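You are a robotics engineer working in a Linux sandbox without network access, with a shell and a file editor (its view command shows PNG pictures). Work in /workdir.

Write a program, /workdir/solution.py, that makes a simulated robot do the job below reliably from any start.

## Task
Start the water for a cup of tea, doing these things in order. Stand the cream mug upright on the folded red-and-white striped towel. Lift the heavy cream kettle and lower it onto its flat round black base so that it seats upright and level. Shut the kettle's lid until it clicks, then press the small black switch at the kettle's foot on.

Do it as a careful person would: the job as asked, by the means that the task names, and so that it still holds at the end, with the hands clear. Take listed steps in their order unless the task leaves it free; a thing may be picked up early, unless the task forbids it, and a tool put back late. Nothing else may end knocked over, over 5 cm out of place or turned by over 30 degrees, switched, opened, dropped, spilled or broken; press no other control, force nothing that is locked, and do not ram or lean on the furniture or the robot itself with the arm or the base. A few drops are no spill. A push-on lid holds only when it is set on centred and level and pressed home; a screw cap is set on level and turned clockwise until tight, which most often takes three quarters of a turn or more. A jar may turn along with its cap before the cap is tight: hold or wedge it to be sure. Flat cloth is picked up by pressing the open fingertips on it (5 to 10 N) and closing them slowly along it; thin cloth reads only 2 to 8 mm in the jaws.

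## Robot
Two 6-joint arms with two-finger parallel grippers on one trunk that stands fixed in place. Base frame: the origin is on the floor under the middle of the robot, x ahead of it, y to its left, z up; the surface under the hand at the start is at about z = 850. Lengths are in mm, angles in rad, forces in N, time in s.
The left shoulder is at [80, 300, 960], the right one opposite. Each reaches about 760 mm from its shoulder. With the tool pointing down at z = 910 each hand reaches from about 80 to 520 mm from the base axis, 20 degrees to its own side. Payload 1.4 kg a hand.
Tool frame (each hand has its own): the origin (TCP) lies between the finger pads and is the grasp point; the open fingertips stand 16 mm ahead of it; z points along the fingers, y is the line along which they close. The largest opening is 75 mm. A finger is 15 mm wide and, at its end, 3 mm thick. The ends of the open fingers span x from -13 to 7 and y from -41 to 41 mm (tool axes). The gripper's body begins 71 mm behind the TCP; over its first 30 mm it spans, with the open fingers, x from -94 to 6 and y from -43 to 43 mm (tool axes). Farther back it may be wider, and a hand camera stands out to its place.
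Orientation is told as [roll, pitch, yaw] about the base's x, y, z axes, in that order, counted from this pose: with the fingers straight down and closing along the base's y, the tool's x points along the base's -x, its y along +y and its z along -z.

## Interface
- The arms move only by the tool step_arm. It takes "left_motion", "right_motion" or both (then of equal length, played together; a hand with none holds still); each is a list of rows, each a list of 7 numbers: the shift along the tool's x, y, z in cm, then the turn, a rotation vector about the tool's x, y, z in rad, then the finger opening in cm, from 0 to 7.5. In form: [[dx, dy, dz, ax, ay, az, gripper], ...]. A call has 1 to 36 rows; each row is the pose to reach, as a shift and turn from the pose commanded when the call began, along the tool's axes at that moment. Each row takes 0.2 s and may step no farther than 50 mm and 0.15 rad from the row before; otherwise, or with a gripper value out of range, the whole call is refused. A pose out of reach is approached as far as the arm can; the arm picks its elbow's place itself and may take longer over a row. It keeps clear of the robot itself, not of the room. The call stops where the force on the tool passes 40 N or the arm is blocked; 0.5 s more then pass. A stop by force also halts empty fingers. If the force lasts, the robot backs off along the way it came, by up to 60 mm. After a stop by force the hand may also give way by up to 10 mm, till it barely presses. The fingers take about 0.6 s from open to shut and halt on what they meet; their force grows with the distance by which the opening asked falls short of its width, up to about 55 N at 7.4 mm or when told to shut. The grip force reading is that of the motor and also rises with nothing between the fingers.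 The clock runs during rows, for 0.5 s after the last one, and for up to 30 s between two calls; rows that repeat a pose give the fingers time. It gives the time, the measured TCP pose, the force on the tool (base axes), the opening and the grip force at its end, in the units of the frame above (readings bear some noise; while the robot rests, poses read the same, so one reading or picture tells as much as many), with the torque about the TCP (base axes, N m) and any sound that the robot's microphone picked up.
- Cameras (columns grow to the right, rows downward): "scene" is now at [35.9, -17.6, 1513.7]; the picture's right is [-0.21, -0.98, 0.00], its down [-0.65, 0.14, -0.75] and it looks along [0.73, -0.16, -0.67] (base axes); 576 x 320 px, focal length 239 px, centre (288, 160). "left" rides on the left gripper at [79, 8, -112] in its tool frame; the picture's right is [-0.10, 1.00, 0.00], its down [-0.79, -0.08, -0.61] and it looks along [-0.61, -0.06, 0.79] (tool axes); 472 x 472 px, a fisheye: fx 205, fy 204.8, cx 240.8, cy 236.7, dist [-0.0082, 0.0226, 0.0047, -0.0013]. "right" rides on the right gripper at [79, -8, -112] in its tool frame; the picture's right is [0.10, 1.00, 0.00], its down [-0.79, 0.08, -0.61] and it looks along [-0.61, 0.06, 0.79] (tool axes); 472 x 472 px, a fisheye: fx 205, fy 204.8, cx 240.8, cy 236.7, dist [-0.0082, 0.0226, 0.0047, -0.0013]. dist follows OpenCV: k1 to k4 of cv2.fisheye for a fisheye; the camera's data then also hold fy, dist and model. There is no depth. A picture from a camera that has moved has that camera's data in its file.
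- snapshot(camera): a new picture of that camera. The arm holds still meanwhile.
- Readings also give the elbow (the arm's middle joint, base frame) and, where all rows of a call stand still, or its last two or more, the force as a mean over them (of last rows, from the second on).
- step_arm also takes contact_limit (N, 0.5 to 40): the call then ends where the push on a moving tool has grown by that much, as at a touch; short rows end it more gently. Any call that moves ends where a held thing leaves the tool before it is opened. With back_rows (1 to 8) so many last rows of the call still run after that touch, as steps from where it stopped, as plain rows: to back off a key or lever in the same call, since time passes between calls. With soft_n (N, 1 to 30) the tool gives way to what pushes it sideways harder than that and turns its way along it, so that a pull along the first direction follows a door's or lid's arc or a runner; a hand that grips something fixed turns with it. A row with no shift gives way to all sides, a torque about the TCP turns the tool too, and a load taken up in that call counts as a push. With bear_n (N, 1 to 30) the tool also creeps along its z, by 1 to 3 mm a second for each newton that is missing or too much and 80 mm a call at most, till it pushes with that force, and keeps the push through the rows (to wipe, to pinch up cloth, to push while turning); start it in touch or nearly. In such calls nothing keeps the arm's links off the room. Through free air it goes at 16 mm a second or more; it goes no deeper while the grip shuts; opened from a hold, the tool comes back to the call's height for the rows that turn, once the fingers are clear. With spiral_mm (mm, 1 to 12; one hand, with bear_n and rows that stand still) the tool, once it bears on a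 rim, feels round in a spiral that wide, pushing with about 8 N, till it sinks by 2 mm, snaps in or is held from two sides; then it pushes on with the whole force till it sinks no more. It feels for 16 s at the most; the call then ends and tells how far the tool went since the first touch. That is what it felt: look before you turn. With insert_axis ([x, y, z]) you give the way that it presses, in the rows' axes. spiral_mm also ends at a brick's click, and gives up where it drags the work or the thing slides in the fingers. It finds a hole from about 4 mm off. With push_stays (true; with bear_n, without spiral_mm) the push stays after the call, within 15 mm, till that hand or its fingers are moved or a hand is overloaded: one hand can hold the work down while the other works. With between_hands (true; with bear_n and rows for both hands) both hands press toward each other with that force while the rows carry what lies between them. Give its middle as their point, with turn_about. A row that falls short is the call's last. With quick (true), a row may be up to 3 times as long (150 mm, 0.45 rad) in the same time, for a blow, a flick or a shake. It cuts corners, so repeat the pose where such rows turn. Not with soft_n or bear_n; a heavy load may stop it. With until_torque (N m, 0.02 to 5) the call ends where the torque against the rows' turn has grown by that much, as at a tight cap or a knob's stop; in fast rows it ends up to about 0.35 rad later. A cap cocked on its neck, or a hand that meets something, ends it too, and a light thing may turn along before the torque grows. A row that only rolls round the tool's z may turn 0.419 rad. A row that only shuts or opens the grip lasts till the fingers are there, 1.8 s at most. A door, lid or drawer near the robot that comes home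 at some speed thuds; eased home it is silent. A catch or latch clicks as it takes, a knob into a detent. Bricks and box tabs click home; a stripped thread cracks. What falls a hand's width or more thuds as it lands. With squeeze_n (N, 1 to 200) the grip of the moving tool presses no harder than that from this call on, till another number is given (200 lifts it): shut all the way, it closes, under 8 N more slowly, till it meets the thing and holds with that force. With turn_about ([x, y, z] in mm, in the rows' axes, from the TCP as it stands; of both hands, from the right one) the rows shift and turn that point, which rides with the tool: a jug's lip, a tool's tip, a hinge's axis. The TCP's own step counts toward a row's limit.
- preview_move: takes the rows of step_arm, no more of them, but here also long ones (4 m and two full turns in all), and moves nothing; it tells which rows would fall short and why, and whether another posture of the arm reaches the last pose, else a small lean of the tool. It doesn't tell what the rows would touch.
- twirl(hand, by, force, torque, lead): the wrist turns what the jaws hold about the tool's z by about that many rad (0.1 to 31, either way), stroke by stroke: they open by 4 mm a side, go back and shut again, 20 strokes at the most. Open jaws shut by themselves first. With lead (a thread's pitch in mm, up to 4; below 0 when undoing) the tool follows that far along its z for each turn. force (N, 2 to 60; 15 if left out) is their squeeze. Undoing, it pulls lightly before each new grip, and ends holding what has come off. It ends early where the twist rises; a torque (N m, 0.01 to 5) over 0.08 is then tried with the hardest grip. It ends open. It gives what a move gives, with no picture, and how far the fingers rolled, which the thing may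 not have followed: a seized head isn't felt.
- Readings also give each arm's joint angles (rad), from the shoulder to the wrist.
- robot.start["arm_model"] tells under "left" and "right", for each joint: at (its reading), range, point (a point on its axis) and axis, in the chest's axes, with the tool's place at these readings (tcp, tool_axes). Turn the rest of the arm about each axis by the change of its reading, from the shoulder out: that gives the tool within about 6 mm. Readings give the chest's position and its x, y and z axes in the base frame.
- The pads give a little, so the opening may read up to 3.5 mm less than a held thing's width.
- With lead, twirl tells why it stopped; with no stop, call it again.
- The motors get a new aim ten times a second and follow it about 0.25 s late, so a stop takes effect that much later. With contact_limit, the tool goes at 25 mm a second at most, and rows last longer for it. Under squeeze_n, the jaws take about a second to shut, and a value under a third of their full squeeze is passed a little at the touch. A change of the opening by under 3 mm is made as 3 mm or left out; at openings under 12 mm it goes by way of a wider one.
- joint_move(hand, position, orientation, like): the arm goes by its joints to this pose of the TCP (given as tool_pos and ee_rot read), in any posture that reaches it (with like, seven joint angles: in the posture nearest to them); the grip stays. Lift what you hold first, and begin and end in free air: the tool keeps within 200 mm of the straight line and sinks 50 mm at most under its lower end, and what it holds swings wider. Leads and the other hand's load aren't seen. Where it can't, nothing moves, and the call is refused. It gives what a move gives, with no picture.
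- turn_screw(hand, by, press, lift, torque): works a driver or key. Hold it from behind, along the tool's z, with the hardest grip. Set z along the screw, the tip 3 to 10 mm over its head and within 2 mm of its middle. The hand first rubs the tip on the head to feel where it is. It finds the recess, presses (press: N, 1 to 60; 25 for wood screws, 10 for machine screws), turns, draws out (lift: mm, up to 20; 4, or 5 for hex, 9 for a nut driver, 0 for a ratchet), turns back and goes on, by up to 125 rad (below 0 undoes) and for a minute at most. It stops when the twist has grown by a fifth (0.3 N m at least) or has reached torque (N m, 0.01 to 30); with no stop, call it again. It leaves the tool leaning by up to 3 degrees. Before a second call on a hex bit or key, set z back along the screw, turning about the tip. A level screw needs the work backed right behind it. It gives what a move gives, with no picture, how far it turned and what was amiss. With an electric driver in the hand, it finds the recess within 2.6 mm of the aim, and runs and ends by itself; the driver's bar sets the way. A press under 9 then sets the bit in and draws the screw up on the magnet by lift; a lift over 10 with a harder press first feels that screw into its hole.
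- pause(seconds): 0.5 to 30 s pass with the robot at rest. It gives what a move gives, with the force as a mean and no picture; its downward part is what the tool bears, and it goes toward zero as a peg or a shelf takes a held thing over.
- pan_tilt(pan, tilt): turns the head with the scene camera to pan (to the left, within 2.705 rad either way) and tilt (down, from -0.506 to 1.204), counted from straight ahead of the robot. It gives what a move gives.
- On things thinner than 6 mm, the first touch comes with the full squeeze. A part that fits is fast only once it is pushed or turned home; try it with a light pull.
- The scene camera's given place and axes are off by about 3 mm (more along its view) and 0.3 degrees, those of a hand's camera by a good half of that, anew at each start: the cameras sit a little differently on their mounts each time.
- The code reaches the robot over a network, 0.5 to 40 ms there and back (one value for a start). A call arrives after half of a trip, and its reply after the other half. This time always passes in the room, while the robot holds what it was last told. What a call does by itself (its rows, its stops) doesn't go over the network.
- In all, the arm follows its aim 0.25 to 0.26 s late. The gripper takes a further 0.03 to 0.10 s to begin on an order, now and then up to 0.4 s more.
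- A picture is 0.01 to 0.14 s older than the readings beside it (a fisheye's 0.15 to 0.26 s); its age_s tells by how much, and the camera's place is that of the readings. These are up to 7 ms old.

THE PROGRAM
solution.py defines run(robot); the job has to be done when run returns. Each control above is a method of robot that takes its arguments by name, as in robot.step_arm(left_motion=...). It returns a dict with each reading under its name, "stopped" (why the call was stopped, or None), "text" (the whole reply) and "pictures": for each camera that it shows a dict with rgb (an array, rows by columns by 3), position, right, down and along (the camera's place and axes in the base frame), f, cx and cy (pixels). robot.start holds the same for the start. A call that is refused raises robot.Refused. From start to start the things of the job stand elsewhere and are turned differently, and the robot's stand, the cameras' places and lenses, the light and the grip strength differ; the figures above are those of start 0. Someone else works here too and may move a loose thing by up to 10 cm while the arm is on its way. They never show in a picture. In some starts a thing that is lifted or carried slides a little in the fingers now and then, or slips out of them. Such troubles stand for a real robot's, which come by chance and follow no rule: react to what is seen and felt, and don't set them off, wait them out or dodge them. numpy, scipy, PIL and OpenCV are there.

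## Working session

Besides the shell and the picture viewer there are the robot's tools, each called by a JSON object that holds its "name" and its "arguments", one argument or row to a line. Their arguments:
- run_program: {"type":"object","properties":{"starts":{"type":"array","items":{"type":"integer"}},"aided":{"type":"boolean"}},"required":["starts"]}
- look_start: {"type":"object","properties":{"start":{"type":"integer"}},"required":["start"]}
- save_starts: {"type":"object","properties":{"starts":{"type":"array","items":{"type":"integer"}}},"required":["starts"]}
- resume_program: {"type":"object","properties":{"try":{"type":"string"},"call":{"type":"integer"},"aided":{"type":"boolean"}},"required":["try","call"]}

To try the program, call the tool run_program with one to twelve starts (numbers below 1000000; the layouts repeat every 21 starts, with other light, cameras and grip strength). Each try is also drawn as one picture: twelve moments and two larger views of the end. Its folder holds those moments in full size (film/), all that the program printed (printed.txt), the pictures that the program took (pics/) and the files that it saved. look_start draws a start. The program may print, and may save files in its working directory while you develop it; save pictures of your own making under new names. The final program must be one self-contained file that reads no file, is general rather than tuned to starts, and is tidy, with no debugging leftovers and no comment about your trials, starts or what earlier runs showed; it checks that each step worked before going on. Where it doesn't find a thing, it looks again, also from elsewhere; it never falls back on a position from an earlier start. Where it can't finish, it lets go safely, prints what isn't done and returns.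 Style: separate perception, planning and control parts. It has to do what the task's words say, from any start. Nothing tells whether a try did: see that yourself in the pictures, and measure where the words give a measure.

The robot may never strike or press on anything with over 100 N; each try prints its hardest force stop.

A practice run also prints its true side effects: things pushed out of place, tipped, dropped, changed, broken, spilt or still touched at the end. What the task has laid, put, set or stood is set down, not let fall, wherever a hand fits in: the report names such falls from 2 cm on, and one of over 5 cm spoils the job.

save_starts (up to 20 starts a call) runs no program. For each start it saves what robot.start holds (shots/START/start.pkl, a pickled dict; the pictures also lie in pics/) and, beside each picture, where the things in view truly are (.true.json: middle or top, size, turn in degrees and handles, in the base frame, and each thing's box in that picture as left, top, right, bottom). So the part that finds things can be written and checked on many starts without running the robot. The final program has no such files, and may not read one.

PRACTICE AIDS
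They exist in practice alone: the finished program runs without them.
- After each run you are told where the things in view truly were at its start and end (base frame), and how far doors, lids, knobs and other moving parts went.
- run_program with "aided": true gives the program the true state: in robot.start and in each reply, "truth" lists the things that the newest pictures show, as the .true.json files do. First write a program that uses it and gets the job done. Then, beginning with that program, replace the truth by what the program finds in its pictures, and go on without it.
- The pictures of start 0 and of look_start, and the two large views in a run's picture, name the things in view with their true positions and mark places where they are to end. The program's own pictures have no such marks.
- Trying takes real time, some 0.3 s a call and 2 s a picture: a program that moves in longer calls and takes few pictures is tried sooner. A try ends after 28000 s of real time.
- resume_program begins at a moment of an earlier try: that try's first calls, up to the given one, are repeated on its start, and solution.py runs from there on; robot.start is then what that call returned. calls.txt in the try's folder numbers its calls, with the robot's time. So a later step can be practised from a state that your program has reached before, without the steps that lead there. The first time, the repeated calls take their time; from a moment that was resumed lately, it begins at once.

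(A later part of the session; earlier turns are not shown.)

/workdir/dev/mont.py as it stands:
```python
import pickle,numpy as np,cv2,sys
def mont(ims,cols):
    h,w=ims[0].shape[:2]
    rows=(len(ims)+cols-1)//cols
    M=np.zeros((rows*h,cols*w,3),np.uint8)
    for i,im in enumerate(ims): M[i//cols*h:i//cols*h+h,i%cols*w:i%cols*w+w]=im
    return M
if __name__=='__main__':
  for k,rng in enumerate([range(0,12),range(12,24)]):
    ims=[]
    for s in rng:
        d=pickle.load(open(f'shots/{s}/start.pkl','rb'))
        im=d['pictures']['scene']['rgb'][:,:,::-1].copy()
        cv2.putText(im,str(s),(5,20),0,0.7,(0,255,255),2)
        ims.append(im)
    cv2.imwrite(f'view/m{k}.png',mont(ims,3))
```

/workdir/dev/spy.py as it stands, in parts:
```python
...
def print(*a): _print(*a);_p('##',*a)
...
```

```bash
cd /workdir && cat src/60_job*; cat dev/spy.py; cat mk.sh; cat dev/ed.py
```

```text
# ======================================================================== the job

class Job:
    TRIES = 8

    def __init__(self, robot):
        self.link = Link(robot)
        self.hands = {side: Hand(self.link, side) for side in ("left", "right")}
        self.planners = {side: Planner(hand.arm) for side, hand in self.hands.items()}
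        self.view = View(self.link, self.hands)
        self.held = None
        self.ways_out = {}  # for each hand that is close to a thing: the poses that take it clear

    def run(self):
        steps = {"the mug stands on the towel": (self.mug_is_placed, self.place_mug),
                 "the kettle sits on its base": (self.kettle_is_seated, self.seat_kettle),
                 "the lid is shut": (lambda: self.view["kettle"].shape.lid == 0, self.shut_lid),
                 "the switch is on": (lambda: self.view["kettle"].shape.switch > 0, self.switch_on)}
        undone, tries = list(steps), dict.fromkeys(steps, 0)
        for side, hand in self.hands.items():
            position = hand.pose[:3, 3]
            self.ways_out[side] = [aimed(position + 130 * Z, self.planners[side].heading_to(position), 20 * DEG)]
        while undone:
            try:
                self.stand_back()
                self.look_round()
                undone = [aim for aim, (is_done, _) in steps.items() if not is_done()]
                if undone and tries[undone[0]] < self.TRIES:
                    steps[undone[0]][1]()
            except Trouble as trouble:
                print(f"Trouble before {undone[0]}: {trouble}.")
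            if undone:
                tries[undone[0]] += 1
                if tries[undone[0]] > self.TRIES:
                    print("Not done:", "; ".join(undone) + ".")
                    return
        print("Done:", "; ".join(steps) + ".")

    # ---- getting about

    def other(self, hand):
        return next(h for h in self.hands.values() if h is not hand)

    def obstacles(self, *left_out):
        return [thing.distance for thing in self.view.others(*left_out)]

    def travel(self, hand, pose, opening=None):
        opening = hand.opening if opening is None else opening
        route = self.planners[hand.side].route(hand.aim, pose, opening, [*self.obstacles(), self.other(hand).obstacle()])
        if route is None:
            raise Trouble(f"the {hand.side} hand has no clear way")
        hand.opening = opening
        hand.follow(route)

    def rest(self):
        for side, hand in self.hands.items():
            pose = self.planners[side].rest_pose()
            if gap(hand.aim, pose)[0] > 40:
                self.travel(hand, pose)

    def stand_back(self):
        """Put down what is held, and take both hands clear of the things and out of the head's view."""
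        if self.held:
            self.abandon()
        for hand in self.hands.values():
            self.withdraw(hand)
        self.rest()

    def withdraw(self, hand):
        if hand.force.any():
            hand.follow([hand.aim], force=np.zeros(3))
        way = self.ways_out.get(hand.side, [])
        while way:
            hand.follow([way.pop(0)], 6.0 if way else 15.0)
        if hand.was_stopped or hand.fell_short:
            hand.regain_command()

    def look_round(self):
        """Find all four things; look from elsewhere for those that are missing."""
        for pan, tilt in ((0, 0), (0.35, -0.1), (-0.35, 0.1)):
            if np.abs(np.subtract(self.link.readings["head pan, tilt"], (pan, View.HEAD_TILT + tilt))).max() > 0.02:
                self.link.call("pan_tilt", pan=pan, tilt=View.HEAD_TILT + tilt)
            self.view.overview = self.view.head_picture()
            self.view.survey(self.view.overview)
            if len(self.view.things) == 4:
                return
        for hand in self.hands.values():
            self.travel(hand, self.planners[hand.side].watch_pose([np.array([650.0, 0, COUNTER_Z])]), 75.0)
            picture = self.view.align(hand) or self.view.hand_picture(hand, spread_of(0, 0, 0, 0))
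            self.view.survey(picture)
            self.rest()
            if len(self.view.things) == 4:
                return
        raise Trouble("no picture shows the " + " or the ".join({*SUPPORTS, *SUPPORTS.values()} - {*self.view.things}))

    def approach(self, hand, name, stations, opening):
        """Go to each station (given in the thing's frame) in turn, and correct there by the hand's camera."""
        thing = self.view[name]
        self.travel(hand, thing.pose @ stations[0], opening)
        for k, station in enumerate(stations):
            if k:
                self.ways_out[hand.side] = list(thing.pose @ stations[k - 1::-1])
                hand.settle(thing.pose @ station, 4.0)
            spread = spread_of(4, 4, 1.2, 1.2) if k else spread_of(8, 11, 2.5, 2.5)
            picture = self.view.align(hand, name, spread)
            if not picture:
                raise Trouble(f"the {hand.side} hand's camera doesn't show the {name} where it was")
        return picture

    # ---- moving a thing

    def plan(self, name, goals, goal_costs):
        thing, view = self.view[name], self.view
        stopovers = stopovers_for(thing, view.others(name))
        bare = are_bare(view.overview, stopovers[:, :3, 3], thing.shape.RADIUS + 20, view.outlined())
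        move = plan_move(self.planners, thing, goals, goal_costs, stopovers[bare], view.others(name))
        if move is None:
            raise Trouble(f"no hand can take the {name} to the {SUPPORTS[name]}")
        return move

    def take_hold(self, name, move):
        thing, hand, stations = self.view[name], self.hands[move.side], move.grip.stations
        self.approach(hand, name, stations[:2], move.grip.opening)
        hand.settle(thing.pose @ stations[1], 4.0)
        self.ways_out[hand.side] = list(thing.pose @ stations[1::-1])
        hand.settle(thing.pose @ stations[2], 3.5, 6.0)
        if not self.view.align(hand, name, spread_of(2.5, 2.5, 0.6, 0.8)):
            raise Trouble(f"the {name} is not between the fingers")
        if gap(hand.pose, thing.pose @ stations[2])[0] > 6:
            hand.settle(thing.pose @ stations[2], 3.5, 6.0)
        hand.set_opening(0.0)
        self.held = Held(hand, thing, move.grip)
        self.check_hold()
        self.held.first_hold = self.held.in_hand

    def lift(self):
        held = self.held
        hand, weight = held.hand, held.thing.shape.WEIGHT
        hand.point, held.lifted = to_world(held.in_hand, held.thing.shape.MASS_CENTRE), True
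        hand.follow([hand.pose], force=0.8 * weight * Z)
        raised = shifted(upright(*held.thing.position, yaw_of(held.thing.pose)), (16 + 0.8 * weight) * Z)
        hand.follow([raised @ inverse(held.in_hand)], 3.0, weight * Z)
        hand.learn()
        self.bring(raised, 5.0)

    def slide(self, goal):
        """Drag the thing along the counter. The soft arm trails its aim, so after each leg it is sent on by as much."""
        held = self.held
        hand = held.hand
        hand.point = np.zeros(3)
        hand.follow([hand.pose], force=0.25 * held.thing.shape.WEIGHT * Z)
        for leg in np.split(self.path_to(goal)[1:] @ inverse(held.in_hand), 3):
            hand.follow(leg, 7.0)
            hand.follow([displaced(hand.aim, difference(hand.pose, hand.aim) * (1, 1, 0, 0, 0, 1))], 4.0)
            self.check_hold()
        hand.follow([hand.pose], 4.0, np.zeros(3))

    def check_hold(self):
        """Check that the thing is still in the fingers, and see how it sits there."""
        held = self.held
        held.thing.pose = held.hand.pose @ held.in_hand
        self.view.find_in_hand(held.hand, held.thing)
        held.in_hand = inverse(held.hand.pose) @ held.thing.pose
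        if not held.grip.widths[0] <= held.hand.width <= held.grip.widths[1]:
            raise Trouble(f"the fingers are {held.hand.width} mm apart, so they don't hold the {held.thing.name}")

    def bring(self, pose, tolerance):
        held = self.held
        held.hand.settle(pose @ inverse(held.in_hand), tolerance, 5.0)
        held.thing.pose = held.hand.pose @ held.in_hand

    def path_to(self, goal):
        held = self.held
        path = self.planners[held.hand.side].carry(held.thing, goal, held.in_hand, self.view.others(held.thing.name), held.lifted)
        if path is None:
            raise Trouble(f"there is no clear way for the {held.thing.name}")
        return path

    def carry(self, goal):
        """Take the thing over the goal in slow, short legs. If it slides in the fingers, stop where it can stand."""
        held = self.held
        thing, path = held.thing, self.path_to(goal)
        for leg in legs_of(path, 55.0):
            held.hand.follow(leg @ inverse(held.in_hand), 6.0)
            self.check_hold()
            if all(clearance_from(thing, thing.position, self.view[name]) > 0 for name in SUPPORTS.values()):
                held.home = upright(*thing.position[:2], COUNTER_Z, yaw_of(thing.pose))
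                if held.has_slid():
                    raise Trouble(f"the {thing.name} has slid in the fingers")
        self.bring(path[-1], 5.0)

    def set_down(self, goal):
        """Lower the thing until it bears, and hand its weight over."""
        held = self.held
        pose = shifted(goal, -4 * Z) @ inverse(held.in_hand)
        held.hand.follow([pose], 2.5)
        held.hand.follow([pose], force=np.zeros(3))
        held.thing.pose, held.lifted = goal, False

    def let_go(self):
        held, self.held = self.held, None
        hand, stations = held.hand, held.grip.stations
        hand.error, hand.bias, hand.friction = held.unloaded
        hand.follow([hand.pose], force=np.zeros(3))
        hand.set_opening(held.grip.opening)
        standing = hand.pose @ inverse(stations[2])
        self.ways_out[hand.side] = list(upright(*standing[:3, 3], yaw_of(standing)) @ stations[1::-1])
        self.withdraw(hand)

    def abandon(self):
        """Put the held thing down on the last free spot, if it still hangs in the fingers, and let go."""
        held = self.held
        try:
            if held.lifted and held.hand.was_stopped:
                self.planners[held.hand.side].strength -= 0.04
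            elif held.lifted:
                self.check_hold()
                path = self.path_to(held.home)
                held.hand.follow(path @ inverse(held.in_hand), 6.0)
                self.set_down(held.home)
        finally:
            self.let_go()

    # ---- the four steps

    def mug_is_placed(self):
        return np.abs(to_local(self.view["towel"].pose, self.view["mug"].position)[:2]).max() < 34

    def place_mug(self):
        view, turns = self.view, np.arange(-90, 91, 15) * DEG
        goals = [upright(*view["towel"].position + Towel.SEAT * Z, yaw_of(view["mug"].pose) + turned) for turned in turns]
        move = self.plan("mug", goals, (turns / 1.5) ** 2)
        goal = move.goal
        self.take_hold("mug", move)
        self.lift()
        for _ in range(3):
            self.check_hold()
            self.carry(goal)
            if goal[2, 3] == COUNTER_Z:
                break
            pictures = [view.head_picture(), view.hand_picture(self.held.hand, spread_of(0, 0, 0, 0))]
            found = find_towel(pictures, view.outlined(), view["towel"])
            if found is None:
                raise Trouble("the towel is not seen under the mug")
            if np.linalg.norm(found.position - view["towel"].position) < 25:
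                break
            view.things["towel"], goal = found, upright(*found.position[:2], goal[2, 3], yaw_of(goal))
        self.check_hold()
        self.bring(shifted(goal, 14 * Z), 4.0)
        self.set_down(goal)
        self.let_go()

    def kettle_is_seated(self):
        kettle, base = self.view["kettle"], self.view["base"]
        return np.linalg.norm(kettle.position - base.position - Base.SEAT * Z) < 7.5

    def ease_of_working(self, kettle):
        """The cost of shutting the lid and pressing the switch, each with the better hand."""
        return sum(self.best_plan(plan, kettle)[0] for plan in (Planner.lid_push, Planner.switch_press))

    def best_plan(self, plan, kettle):
        plans = [(*found, self.hands[side]) for side, planner in self.planners.items()
                 if (found := plan(planner, kettle, self.obstacles("kettle")))]
        return min(plans, key=lambda found: found[0], default=(np.inf, None, None))

    def watch(self, hand):
        """Set this hand's camera to look at the kettle and the base from the side."""
        spots = [self.view[name].position for name in ("kettle", "base")]
        self.travel(hand, self.planners[hand.side].watch_pose(spots), 75.0)
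        if not self.view.align(hand, "kettle"):
            raise Trouble(f"the {hand.side} hand's camera doesn't show the kettle where it was")

    def track_kettle(self):
        """See where the held kettle truly is, and whether the base is still there."""
        held, view = self.held, self.view
        self.check_hold()
        picture, kettle_seen, base_seen = view.track("kettle", self.other(held.hand))
        if not kettle_seen:
            raise Trouble("the pictures don't show the kettle in the hand")
        held.hand.is_truly_at(held.thing.pose @ inverse(held.in_hand))
        if not base_seen:
            base = find_thing(picture, "base", Base(), view.others("base"))
            if base is None:
                raise Trouble("the base is no longer seen")
            view.things["base"] = base

    def hover(self, wanted, reach, lean):
        """Steer the hanging kettle by the pictures until it is level at the wanted pose, which may change."""
        for attempt in range(8):
            self.track_kettle()
            miss, leeway = difference(self.held.thing.pose, wanted()), 1 + attempt / 5
            if max(np.hypot(*miss[:2]) / reach, abs(miss[2]) / 6, np.hypot(*miss[3:5]) / lean) < leeway:
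                return
            if np.hypot(*miss[:2]) > 30:
                self.carry(wanted())
            else:
                self.bring(wanted(), 0.7 * min(reach, 6))
        raise Trouble("the kettle doesn't hang where it should")

    def seat_kettle(self):
        view, kettle = self.view, self.view["kettle"]

        def seat(yaw):
            return upright(*view["base"].position + Base.SEAT * Z, yaw)

        goals = [seat(yaw) for yaw in np.arange(-255, -44, 15) * DEG]
        move = self.plan("kettle", goals, [self.ease_of_working(kettle.at(goal)) / 2 for goal in goals])
        hand, goal = self.hands[move.side], move.goal
        if not move.lifted:
            self.take_hold("kettle", move)
            self.slide(goal)
            self.let_go()
            return
        self.watch(self.other(hand))
        self.take_hold("kettle", move)
        self.lift()
        self.hover(lambda: shifted(self.held.home, 20 * Z), 12.0, 3 * DEG)
        self.carry(seat(yaw_of(goal)))
        self.hover(lambda: shifted(seat(yaw_of(goal)), 16 * Z), 2.5, 1.3 * DEG)
        goal = seat(yaw_of(goal))
        self.set_down(goal)
        self.let_go()
        view.track("kettle", self.other(hand))
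        kettle.pose = upright(*kettle.position[:2], goal[2, 3], yaw_of(kettle.pose))

    def shut_lid(self):
        kettle = self.view["kettle"]
        _, path, hand = self.best_plan(Planner.lid_push, kettle)
        if hand is None:
            raise Trouble("no hand reaches the lid")
        path = inverse(kettle.pose) @ path
        self.approach(hand, "kettle", path[:1], 0.0)
        hand.settle(kettle.pose @ path[1], 4.0)
        self.ways_out[hand.side] = list(kettle.pose @ path[[-1, 0]])
        self.link.heard("click")
        hand.follow(kettle.pose @ path[2:-2], 8.0)
        hand.settle(shifted(kettle.pose @ path[-2], 14 * Z), 3.0)
        if not (self.link.heard("click") or hand.press(kettle.pose @ path[-2], -Z, np.arange(4.5, 33, 2.5))):
            raise Trouble("the lid did not click")
        kettle.shape.lid = 0.0

    def switch_on(self):
        kettle = self.view["kettle"]
        _, path, hand = self.best_plan(Planner.switch_press, kettle)
        if hand is None:
            raise Trouble("no hand reaches the switch")
        path = inverse(kettle.pose) @ path
        picture = self.approach(hand, "kettle", path[:1], 0.0)
        if not lamp_is_lit(picture, kettle):
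            self.approach(hand, "kettle", path[:3], 0.0)
            hand.settle(kettle.pose @ path[2], 2.0)
            self.link.heard("click")
            hand.press(kettle.pose @ path[3], -Z, np.r_[np.arange(2.0, 10), np.arange(10, 27, 2)])
            self.withdraw(hand)
            picture = self.approach(hand, "kettle", path[:1], 0.0)
        if not lamp_is_lit(picture, kettle):
            raise Trouble("the switch's lamp is not lit")
        kettle.shape.switch = Kettle.SWITCH_TRAVEL


class Held:
    """A thing in a hand: how it sits there, where it came from, and how the hand was set before."""

    def __init__(self, hand, thing, grip):
        self.hand, self.thing, self.grip, self.home = hand, thing, grip, thing.pose
        self.lifted = False
        self.in_hand = self.first_hold = inverse(hand.pose) @ thing.pose
        self.unloaded = hand.error, hand.bias, hand.friction

    def has_slid(self):
        """Whether the thing now hangs much lower or much more aslant than when it was taken."""
        moved = difference(inverse(self.first_hold), inverse(self.in_hand))
        return moved[2] > 9 or np.hypot(*moved[3:5]) > 10 * DEG


def run(robot):
    Job(robot).run()


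# ---------------- development logging
import sys,time,traceback
np.set_printoptions(suppress=True,precision=1,linewidth=200)
_LOG=open('trace.txt','w');_T={};_SEEN=set();_N=[0]
def _f(step): return f"{step[:3].round(1)}{np.degrees(step[3:]).round(1)}"
def _p(*a): _LOG.write(' '.join(map(str,a))+'\n');_LOG.flush()
_print=print
def print(*a): _print(*a);_p('##',*a)
def _who():
    return '>'.join([f.name for f in traceback.extract_stack()[:-2] if f.name[0] not in '_<' and f.name not in('run','call','send','snapshot','main')][-4:])
def _tr():
    o=[]
    for n in('mug','kettle'):
        t=_T.get(n)
        if t: c=np.array(t['centre'])-polar(19. if n=='mug' else 31.5,t['yaw']*DEG);o.append(f"{n[0]}({c[0]:.0f},{c[1]:.0f},{t['foot_top_z'][0]:.0f} y{t['yaw']:.0f} t{t['tilt']})")
    for n in('kettle base','folded tea towel'):
        if n in _T:o.append(f"{n.split()[-1][0]}({_T[n]['centre'][0]:.0f},{_T[n]['centre'][1]:.0f})")
    for n in('kettle lid','kettle switch'):
        if n in _T:o.append(f"{_T[n]['now']:.0f}")
    return ' '.join(o)
_call=Link.call;LAG=False
def _spy(self,name,**a):
    r=_call(self,name,**a);_N[0]+=1
    for t in r.get('truth',[]):
        if 'centre' in t:_T[t['name']]=t
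    if name=='step_arm':
        side=list(a)[0].split('_')[0];h=_J.hands[side]
        odd=[l for l in r['text'].split('\n') if not l.startswith(('left_','right_','chest','head pan','time_s','left joints','right joints','truth')) and 'stops so far' not in l]
        odd=[l[:60] for l in odd]
        _p(f"{_N[0]} {r['time_s']:.0f}s {side[0]}{len(a[side+'_motion'])} {_who()} p={h.pose[:3,3].round()} off={_f(difference(h.aim,h.pose))} F={h.force[2]:.1f} w={h.width}"+(f" g={r[side+'_gripper_force']}" if _J.held and r[side+'_gripper_force']<30 else ''),*odd,_tr())
        if LAG or r['stopped']:
            row=a[side+'_motion'][-1];c=h.command@make_pose(np.array(row[:3])*10,turn(np.array(row[3:6])))
            _p('      lag',np.round(gap(c,h.read_pose)[0]),round(gap(c,h.read_pose)[1]/DEG),np.degrees(h.arm.joints(c)-h.arm.joints(h.read_pose)),'q',np.degrees(h.arm.joints(h.read_pose)).round(),'F',r[side+'_contact_force'],r[side+'_ft_torque'])
    return r
Link.call=_spy
def _pose(t): return f"{t.name}({t.position[0]:.0f},{t.position[1]:.0f},{t.position[2]:.0f} y{yaw_of(t.pose)/DEG:.0f} t{lean_of(t.pose)/DEG:.1f})"
def _wrap(cls,name,after):
    old=getattr(cls,name)
    def _w(self,*a,**k):
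        r=old(self,*a,**k);after(self,r,*a,**k);return r
    setattr(cls,name,_w)
_PICS=[];_pi=Picture.__init__
def _pinit(self,*a,**k): _pi(self,*a,**k);_PICS.append(self);self.n=_N[0];del _PICS[:-3]
Picture.__init__=_pinit
def _sup(p,T): return ' '.join(f"{t.name[0]}{c.matches()}/{len(c)}" for t,c in zip(T,contours_of(p,T)) if len(c))
def _draw(pic,things):
    im=(255*(pic.rgb[:,:,::-1]/255)**.7);im[pic.clear==0]*=(1,.75,.75);im=np.ascontiguousarray(im.astype(np.uint8))
    for c in contours_of(pic,things):
        if len(c):
            o,f=c.find_edges(2.5)
            for q,k in zip(c.pixels,f&(abs(o)<=1.3)):
                x,y=np.rint(q).astype(int);im[max(y,0):y+2,max(x,0):x+2]=(0,255,0) if k else (255,0,255)
    cv2.imwrite(f'fit{pic.n:03d}.jpg',im)
    return _sup(pic,things)
_wrap(View,'survey',lambda v,r,p:_p(_N[0],'  survey',*map(_pose,v.things.values()),_draw(p,v.outlined()),'|',_tr()))
_wrap(View,'align',lambda v,r,h,*a,**k:_p(_N[0],'  align',h.side,bool(r),'err',_f(h.error),_pose(v[a[0]]) if a else '',_draw(_PICS[-1],v.outlined()),'|',_tr()))
_wrap(View,'find_in_hand',lambda v,r,h,t:_p(_N[0],'  inhand',_pose(t),'slid',_f(difference(inverse(_J.held.first_hold),inverse(t.pose)@h.pose)),_draw(_PICS[-1],[t]),'|',_tr()))
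_wrap(View,'track',lambda v,r,n,w:_p(_N[0],'  track',r[1:],_pose(v[n]),_pose(v['base']),_draw(_PICS[-2],v.outlined()),';',_draw(_PICS[-1],v.outlined()),'|',_tr()))
_wrap(Job,'plan',lambda j,r,n,*a:_p('  plan',n,r.side,'lift' if r.lifted else 'slide','tilt',round(np.degrees(np.arccos(-r[1].stations[2][2,2]))),'phi',round(bearing(-r[1].stations[2][:3,2])/DEG),'goal',r[2][:3,3].round(),round(yaw_of(r[2])/DEG),'burden',j.planners[r.side].burden(np.array([j.view[n].pose,r.goal])@r.grip.stations[2],j.view[n].shape.WEIGHT*Z,to_local(r.grip.stations[2],j.view[n].shape.MASS_CENTRE)).round(2).tolist()))
def run(robot):
    global _J
    _J=Job(robot);t=time.process_time()
    try:_J.run()
    finally:_print(f'cpu {time.process_time()-t:.0f}s')
#!/bin/sh
cd /workdir; if [ "$1" = final ]; then cat src/*.py > solution.py; else cat src/*.py dev/spy.py > solution.py; fi; python3 -m py_compile solution.py
def sub(f,a,b):
    s=open(f).read();assert s.count(a)==1,(f,a,s.count(a));open(f,'w').write(s.replace(a,b))
def block(f,start,end,new):
    s=open(f).read();i=s.index(start);j=s.index(end,i+1) if end else len(s);open(f,'w').write(s[:i]+new+s[j:])
G='src/10_geometry.py';S='src/20_shapes.py';I='src/30_picture.py';F='src/35_finding.py'
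A='src/40_arm.py';P='src/45_plans.py';C='src/50_control.py';V='src/55_view.py';J='src/60_job.py';Y='dev/spy.py'
```

```bash
cd /workdir && cat dev/lib.py; cat dev/t_find.py; cat dev/res.py; cat dev/tr.py; python3 dev/tr.py 037_start12 128 160 | cut -c1-260
```

```text
import glob,json,pickle,time,sys,os,re
sys.path.insert(0,'/workdir/dev')
from mont import mont
exec(compile(''.join(open(f).read() for f in sorted(glob.glob('/workdir/src/*.py'))),'all','exec'))
def load(f):
    d=json.load(open(f[:-4]+'.json'));d['rgb']=cv2.imread(f)[:,:,::-1].copy()
    for k in('position','right','down','along','dist'):
        if k in d:d[k]=np.array(d[k])
    return d
def truth_things(tr):
    T={}
    for t in tr:
        n=t['name']
        if 'centre' not in t: continue
        c=np.array(t['centre']);y=t.get('yaw',0)*DEG
        if n=='mug':T['mug']=Thing('mug',Mug(),upright(*(c-polar(19.,y))[:2],t['foot_top_z'][0],y))
        if n=='kettle':T['kettle']=Thing('kettle',Kettle(),upright(*(c-polar(31.5,y))[:2],t['foot_top_z'][0],y))
        if n=='kettle base':T['base']=Thing('base',Base(),upright(c[0],c[1],850.,0))
    return T
def start_truth(s):
    tr=[]
    for c in('scene','left','right'):tr+=json.load(open(f'/workdir/shots/{s%21}/pics/000_{c}.true.json'))['things']
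    T=truth_things(tr);tw=[t for t in tr if 'towel' in t['name']][0]
    return T,np.array(tw['centre']),tw['yaw']*DEG,tr
def draw(pic,things,sc=1.5,hiders=()):
    im=(255*(pic.rgb[:,:,::-1]/255)**.7);im[pic.clear==0]*=(1,.75,.75);im=cv2.resize(im.astype(np.uint8),None,fx=sc,fy=sc,interpolation=cv2.INTER_CUBIC)
    for c in contours_of(pic,things,hiders):
        if not len(c):continue
        o,f=c.find_edges(2.5)
        for q,k in zip(c.pixels,f&(abs(o)<=1.3)):
            x,y=np.rint((q+.5)*sc-.5).astype(int);im[max(y,0):y+2,max(x,0):x+2]=(0,255,0) if k else (255,0,255)
    return np.ascontiguousarray(im[::-1,::-1]) if 'dist' in pic.data else im
def mount_of(st,side):
    tool=make_pose(st[side+'_tool_pos'],Rotation.from_euler('xyz',st[side+'_ee_rot']).as_matrix()@FINGERS_DOWN)
    return inverse(tool)@camera_pose(st['pictures'][side])
np.set_printoptions(suppress=True,precision=1,linewidth=200)
def fmt(step): return f"{step[:3].round(1)} {np.degrees(step[3:]).round(1)}"
from lib import *
def scene_pic(st):
    d=st['pictures']['scene'];p=Picture(d,camera_pose(d),spread_of(0,0,0,0))
    for side in('left','right'):
        A=ArmModel(st,side);tool=make_pose(st[side+'_tool_pos'],Rotation.from_euler('xyz',st[side+'_ee_rot']).as_matrix()@FINGERS_DOWN)
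        b=np.r_[Gripper.finger_balls(75),Gripper.body_balls()];b=np.c_[to_world(tool,b[:,:3]),b[:,3]+10]
        p.cover_balls(np.r_[b,A.link_balls(A.joints(tool))+(0,0,0,10)])
    return p
ims=[]
for s in map(int,sys.argv[1:]):
    st=pickle.load(open(f'shots/{s}/start.pkl','rb'));p=scene_pic(st);T,tw,ty,_=start_truth(s);t0=time.time();found=[];out=f'{s:2d} '
    for n in SHAPES:
        t=find_thing(p,n,found)
        if t is None: out+=f'{n} NONE ({len(Contour(p,T[n],found))})| ';continue
        c=Contour(p,t,found);found.append(t);e=difference(T[n].pose,t.pose);out+=f'{n} {e[0]:.0f} {e[1]:.0f} {e[5]/DEG:.0f} {c.matches()}/{len(c)} | '
    t=find_towel([p],found);out+='towel '+('NONE' if t is None else str((t.position-tw)[:2].round()))
    print(out,f'{time.time()-t0:.1f}s');ims.append(draw(p,found,1))
cv2.imwrite('view/v.png',mont(ims[:6],2))
import sys,glob,re
# res.py RUN: one line per start
for d in sorted(glob.glob(f'runs/{sys.argv[1]}_*'),key=lambda d:int(d.split('start')[1])):
    try:L=open(d+'/trace.txt').read().split('\n')
    except: continue
    print(d[5:],' '.join(re.sub(r'  plan (.)\w* (.)\w* (\w+).*',r'\1\2-\3',l) for l in L if l.startswith('  plan')))
    for i,l in enumerate(L):
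        if l.startswith('##'):print('    ',[x.split()[0] for x in L[:i] if x[:1].isdigit()][-1],l[3:].replace('Trouble before ','')[:170] if 'Done:' not in l else 'Done')
import sys,re,glob
# tr.py RUN_START [from] [to]: compact trace; truth is shown only where it changes
d=sorted(glob.glob(f'runs/*{sys.argv[1]}'))[-1];lo=int(sys.argv[2]) if len(sys.argv)>2 else 0;hi=int(sys.argv[3]) if len(sys.argv)>3 else 9999
last={};n=0
for l in open(d+'/trace.txt'):
    l=l.rstrip();m=re.match(r'\d+',l);n=int(m[0]) if m else n
    def f(m):
        k=m[0][1]
        if last.get(k)==m[0]:return ''
        if lo<=n:last[k]=m[0]
        return m[0]
    l=re.sub(r' [mkbt]\([^)]*\)',f,l)
    m=re.search(r' -?\d+ -?\d+$',l)
    if m and 'plan' not in l:
        v=m[0].replace('-0','0')
        l=l[:m.start()]+('' if last.get('L')==v else ' L'+v)
        if lo<=n:last['L']=v
    l=re.sub(r'\S*>(\w+>\w+)',r'\1',l.replace('>follow',''));l=re.sub(r'(\d)\.(\s|\])',r'\1\2',l);l=re.sub(r'\[ +','[',l);l=re.sub(r' +\]',']',l);l=re.sub(' +',' ',l).replace(' F=0.0','').rstrip(' |')
    if lo<=n<=hi:print(l[:230])
128 224s r14 rest>travel p=[271 -511 1069] off=[-1.5 1.4 -1][-0 0.2 0.1] w=47.9 m(596,133,867 y137 t0) k(676,-279,843 y-68 t11) b(649,-434) t(601,135) L 3 0
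129 survey base(654,-442,850 y0 t0.0) towel(602,136,850 y60 t0.0) mug(605,137,867 y138 t0.0) b49/62 m58/66
131 survey base(651,-442,850 y0 t0.0) towel(602,132,850 y52 t0.0) mug(603,135,867 y139 t0.0) b47/62 m54/66
133 survey base(657,-444,850 y0 t0.0) towel(606,132,850 y52 t0.0) mug(608,137,867 y138 t0.0) b50/62 m58/67
134 238s l23 look_round>travel p=[356 332 1080] off=[-3.9 2.2 0.3][0 0.8 1] w=74.5
135 align left True err [15.1 8.9 9][1.9 -2.8 -1.3] b32/62 m38/50
135 survey towel(606,132,850 y52 t0.0) mug(607,136,867 y138 t0.0) m21/50
136 245s l23 rest>travel p=[271 514 1076] off=[-1.7 1.5 5.6][0.5 -0.9 0.4] w=74.5
137 250s r23 look_round>travel p=[360 -331 1079] off=[-0.6 -0.7 -1][-0.6 -0.5 -0.1] w=74.9
138 align right True err [12.5 -0.4 1.1][1.7 0.8 0.1] m64/68
138 survey towel(606,132,850 y52 t0.0) mug(606,135,867 y137 t0.0) base(665,-430,850 y0 t0.0) m25/68 b5/31
139 258s r23 rest>travel p=[271 -510 1072] off=[-1 2.1 2.4][-0.2 -0.3 0.2] w=74.9
## Trouble before the kettle sits on its base: no picture shows the kettle.
141 survey towel(602,132,850 y52 t0.0) mug(605,137,867 y139 t0.0) base(654,-442,850 y0 t0.0) m59/66 b49/62
143 survey towel(602,132,850 y52 t0.0) mug(603,135,867 y139 t0.0) base(650,-442,850 y0 t0.0) m56/66 b47/62
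145 survey towel(606,136,850 y52 t0.0) mug(607,137,867 y138 t0.0) base(657,-444,850 y0 t0.0) m59/67 b52/62
146 273s l23 look_round>travel p=[358 333 1075] off=[-2.3 3.2 -4.6][-0.4 1.7 0.8] w=74.5
147 align left True err [16.9 9.4 12.3][2.1 -2.3 -1.3] m39/50 b34/62
147 survey towel(606,136,850 y52 t0.0) mug(607,136,867 y138 t0.0) m13/50
148 280s l23 rest>travel p=[271 514 1075] off=[-1.5 1.8 5.5][0.6 -0.8 0.6] w=74.5
149 285s r23 look_round>travel p=[359 -330 1074] off=[-1.1 0.3 -5.9][0.5 1.5 -0.2] w=74.9
150 align right True err [16.2 6.9 2.3][2.1 1.7 -0.4] m66/68
150 survey towel(606,136,850 y52 t0.0) mug(607,135,867 y137 t0.0) base(880,287,850 y0 t0.0) m13/68 b47/62
151 292s r23 rest>travel p=[272 -514 1075] off=[0.6 -1.2 4.8][-0.9 -0.7 0.1] w=74.9
## Trouble before the kettle sits on its base: no picture shows the kettle.
153 survey towel(602,132,850 y52 t0.0) mug(605,137,867 y138 t0.0) base(654,-443,850 y0 t0.0) m59/66 b48/62
155 survey towel(602,132,850 y52 t0.0) mug(603,135,867 y139 t0.0) base(651,-442,850 y0 t0.0) m56/66 b47/62
157 survey towel(606,132,850 y52 t0.0) mug(607,137,867 y139 t0.0) base(657,-444,850 y0 t0.0) m60/67 b54/62
158 307s l23 look_round>travel p=[358 333 1076] off=[-1.9 4 -4.2][-0.5 1.7 1.1] w=74.5
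159 align left True err [17.3 12.2 18][2.3 -1.2 -1] m42/50 b34/62
159 survey towel(606,132,850 y52 t0.0) mug(607,136,867 y139 t0.0) m13/50
160 314s l23 rest>travel p=[271 514 1076] off=[-1.8 2.2 6.5][0.8 -0.8 0.6] w=74.5
```

```bash
cd /workdir && python3 -c "
import cv2
im=cv2.imread('runs/037_start12/pics/156_scene.png');print(im.shape)
cv2.imwrite('/tmp/a.png',cv2.resize(im[40:220,280:500],None,fx=4,fy=4,interpolation=cv2.INTER_CUBIC))"
```

```text
(320, 576, 3)
```

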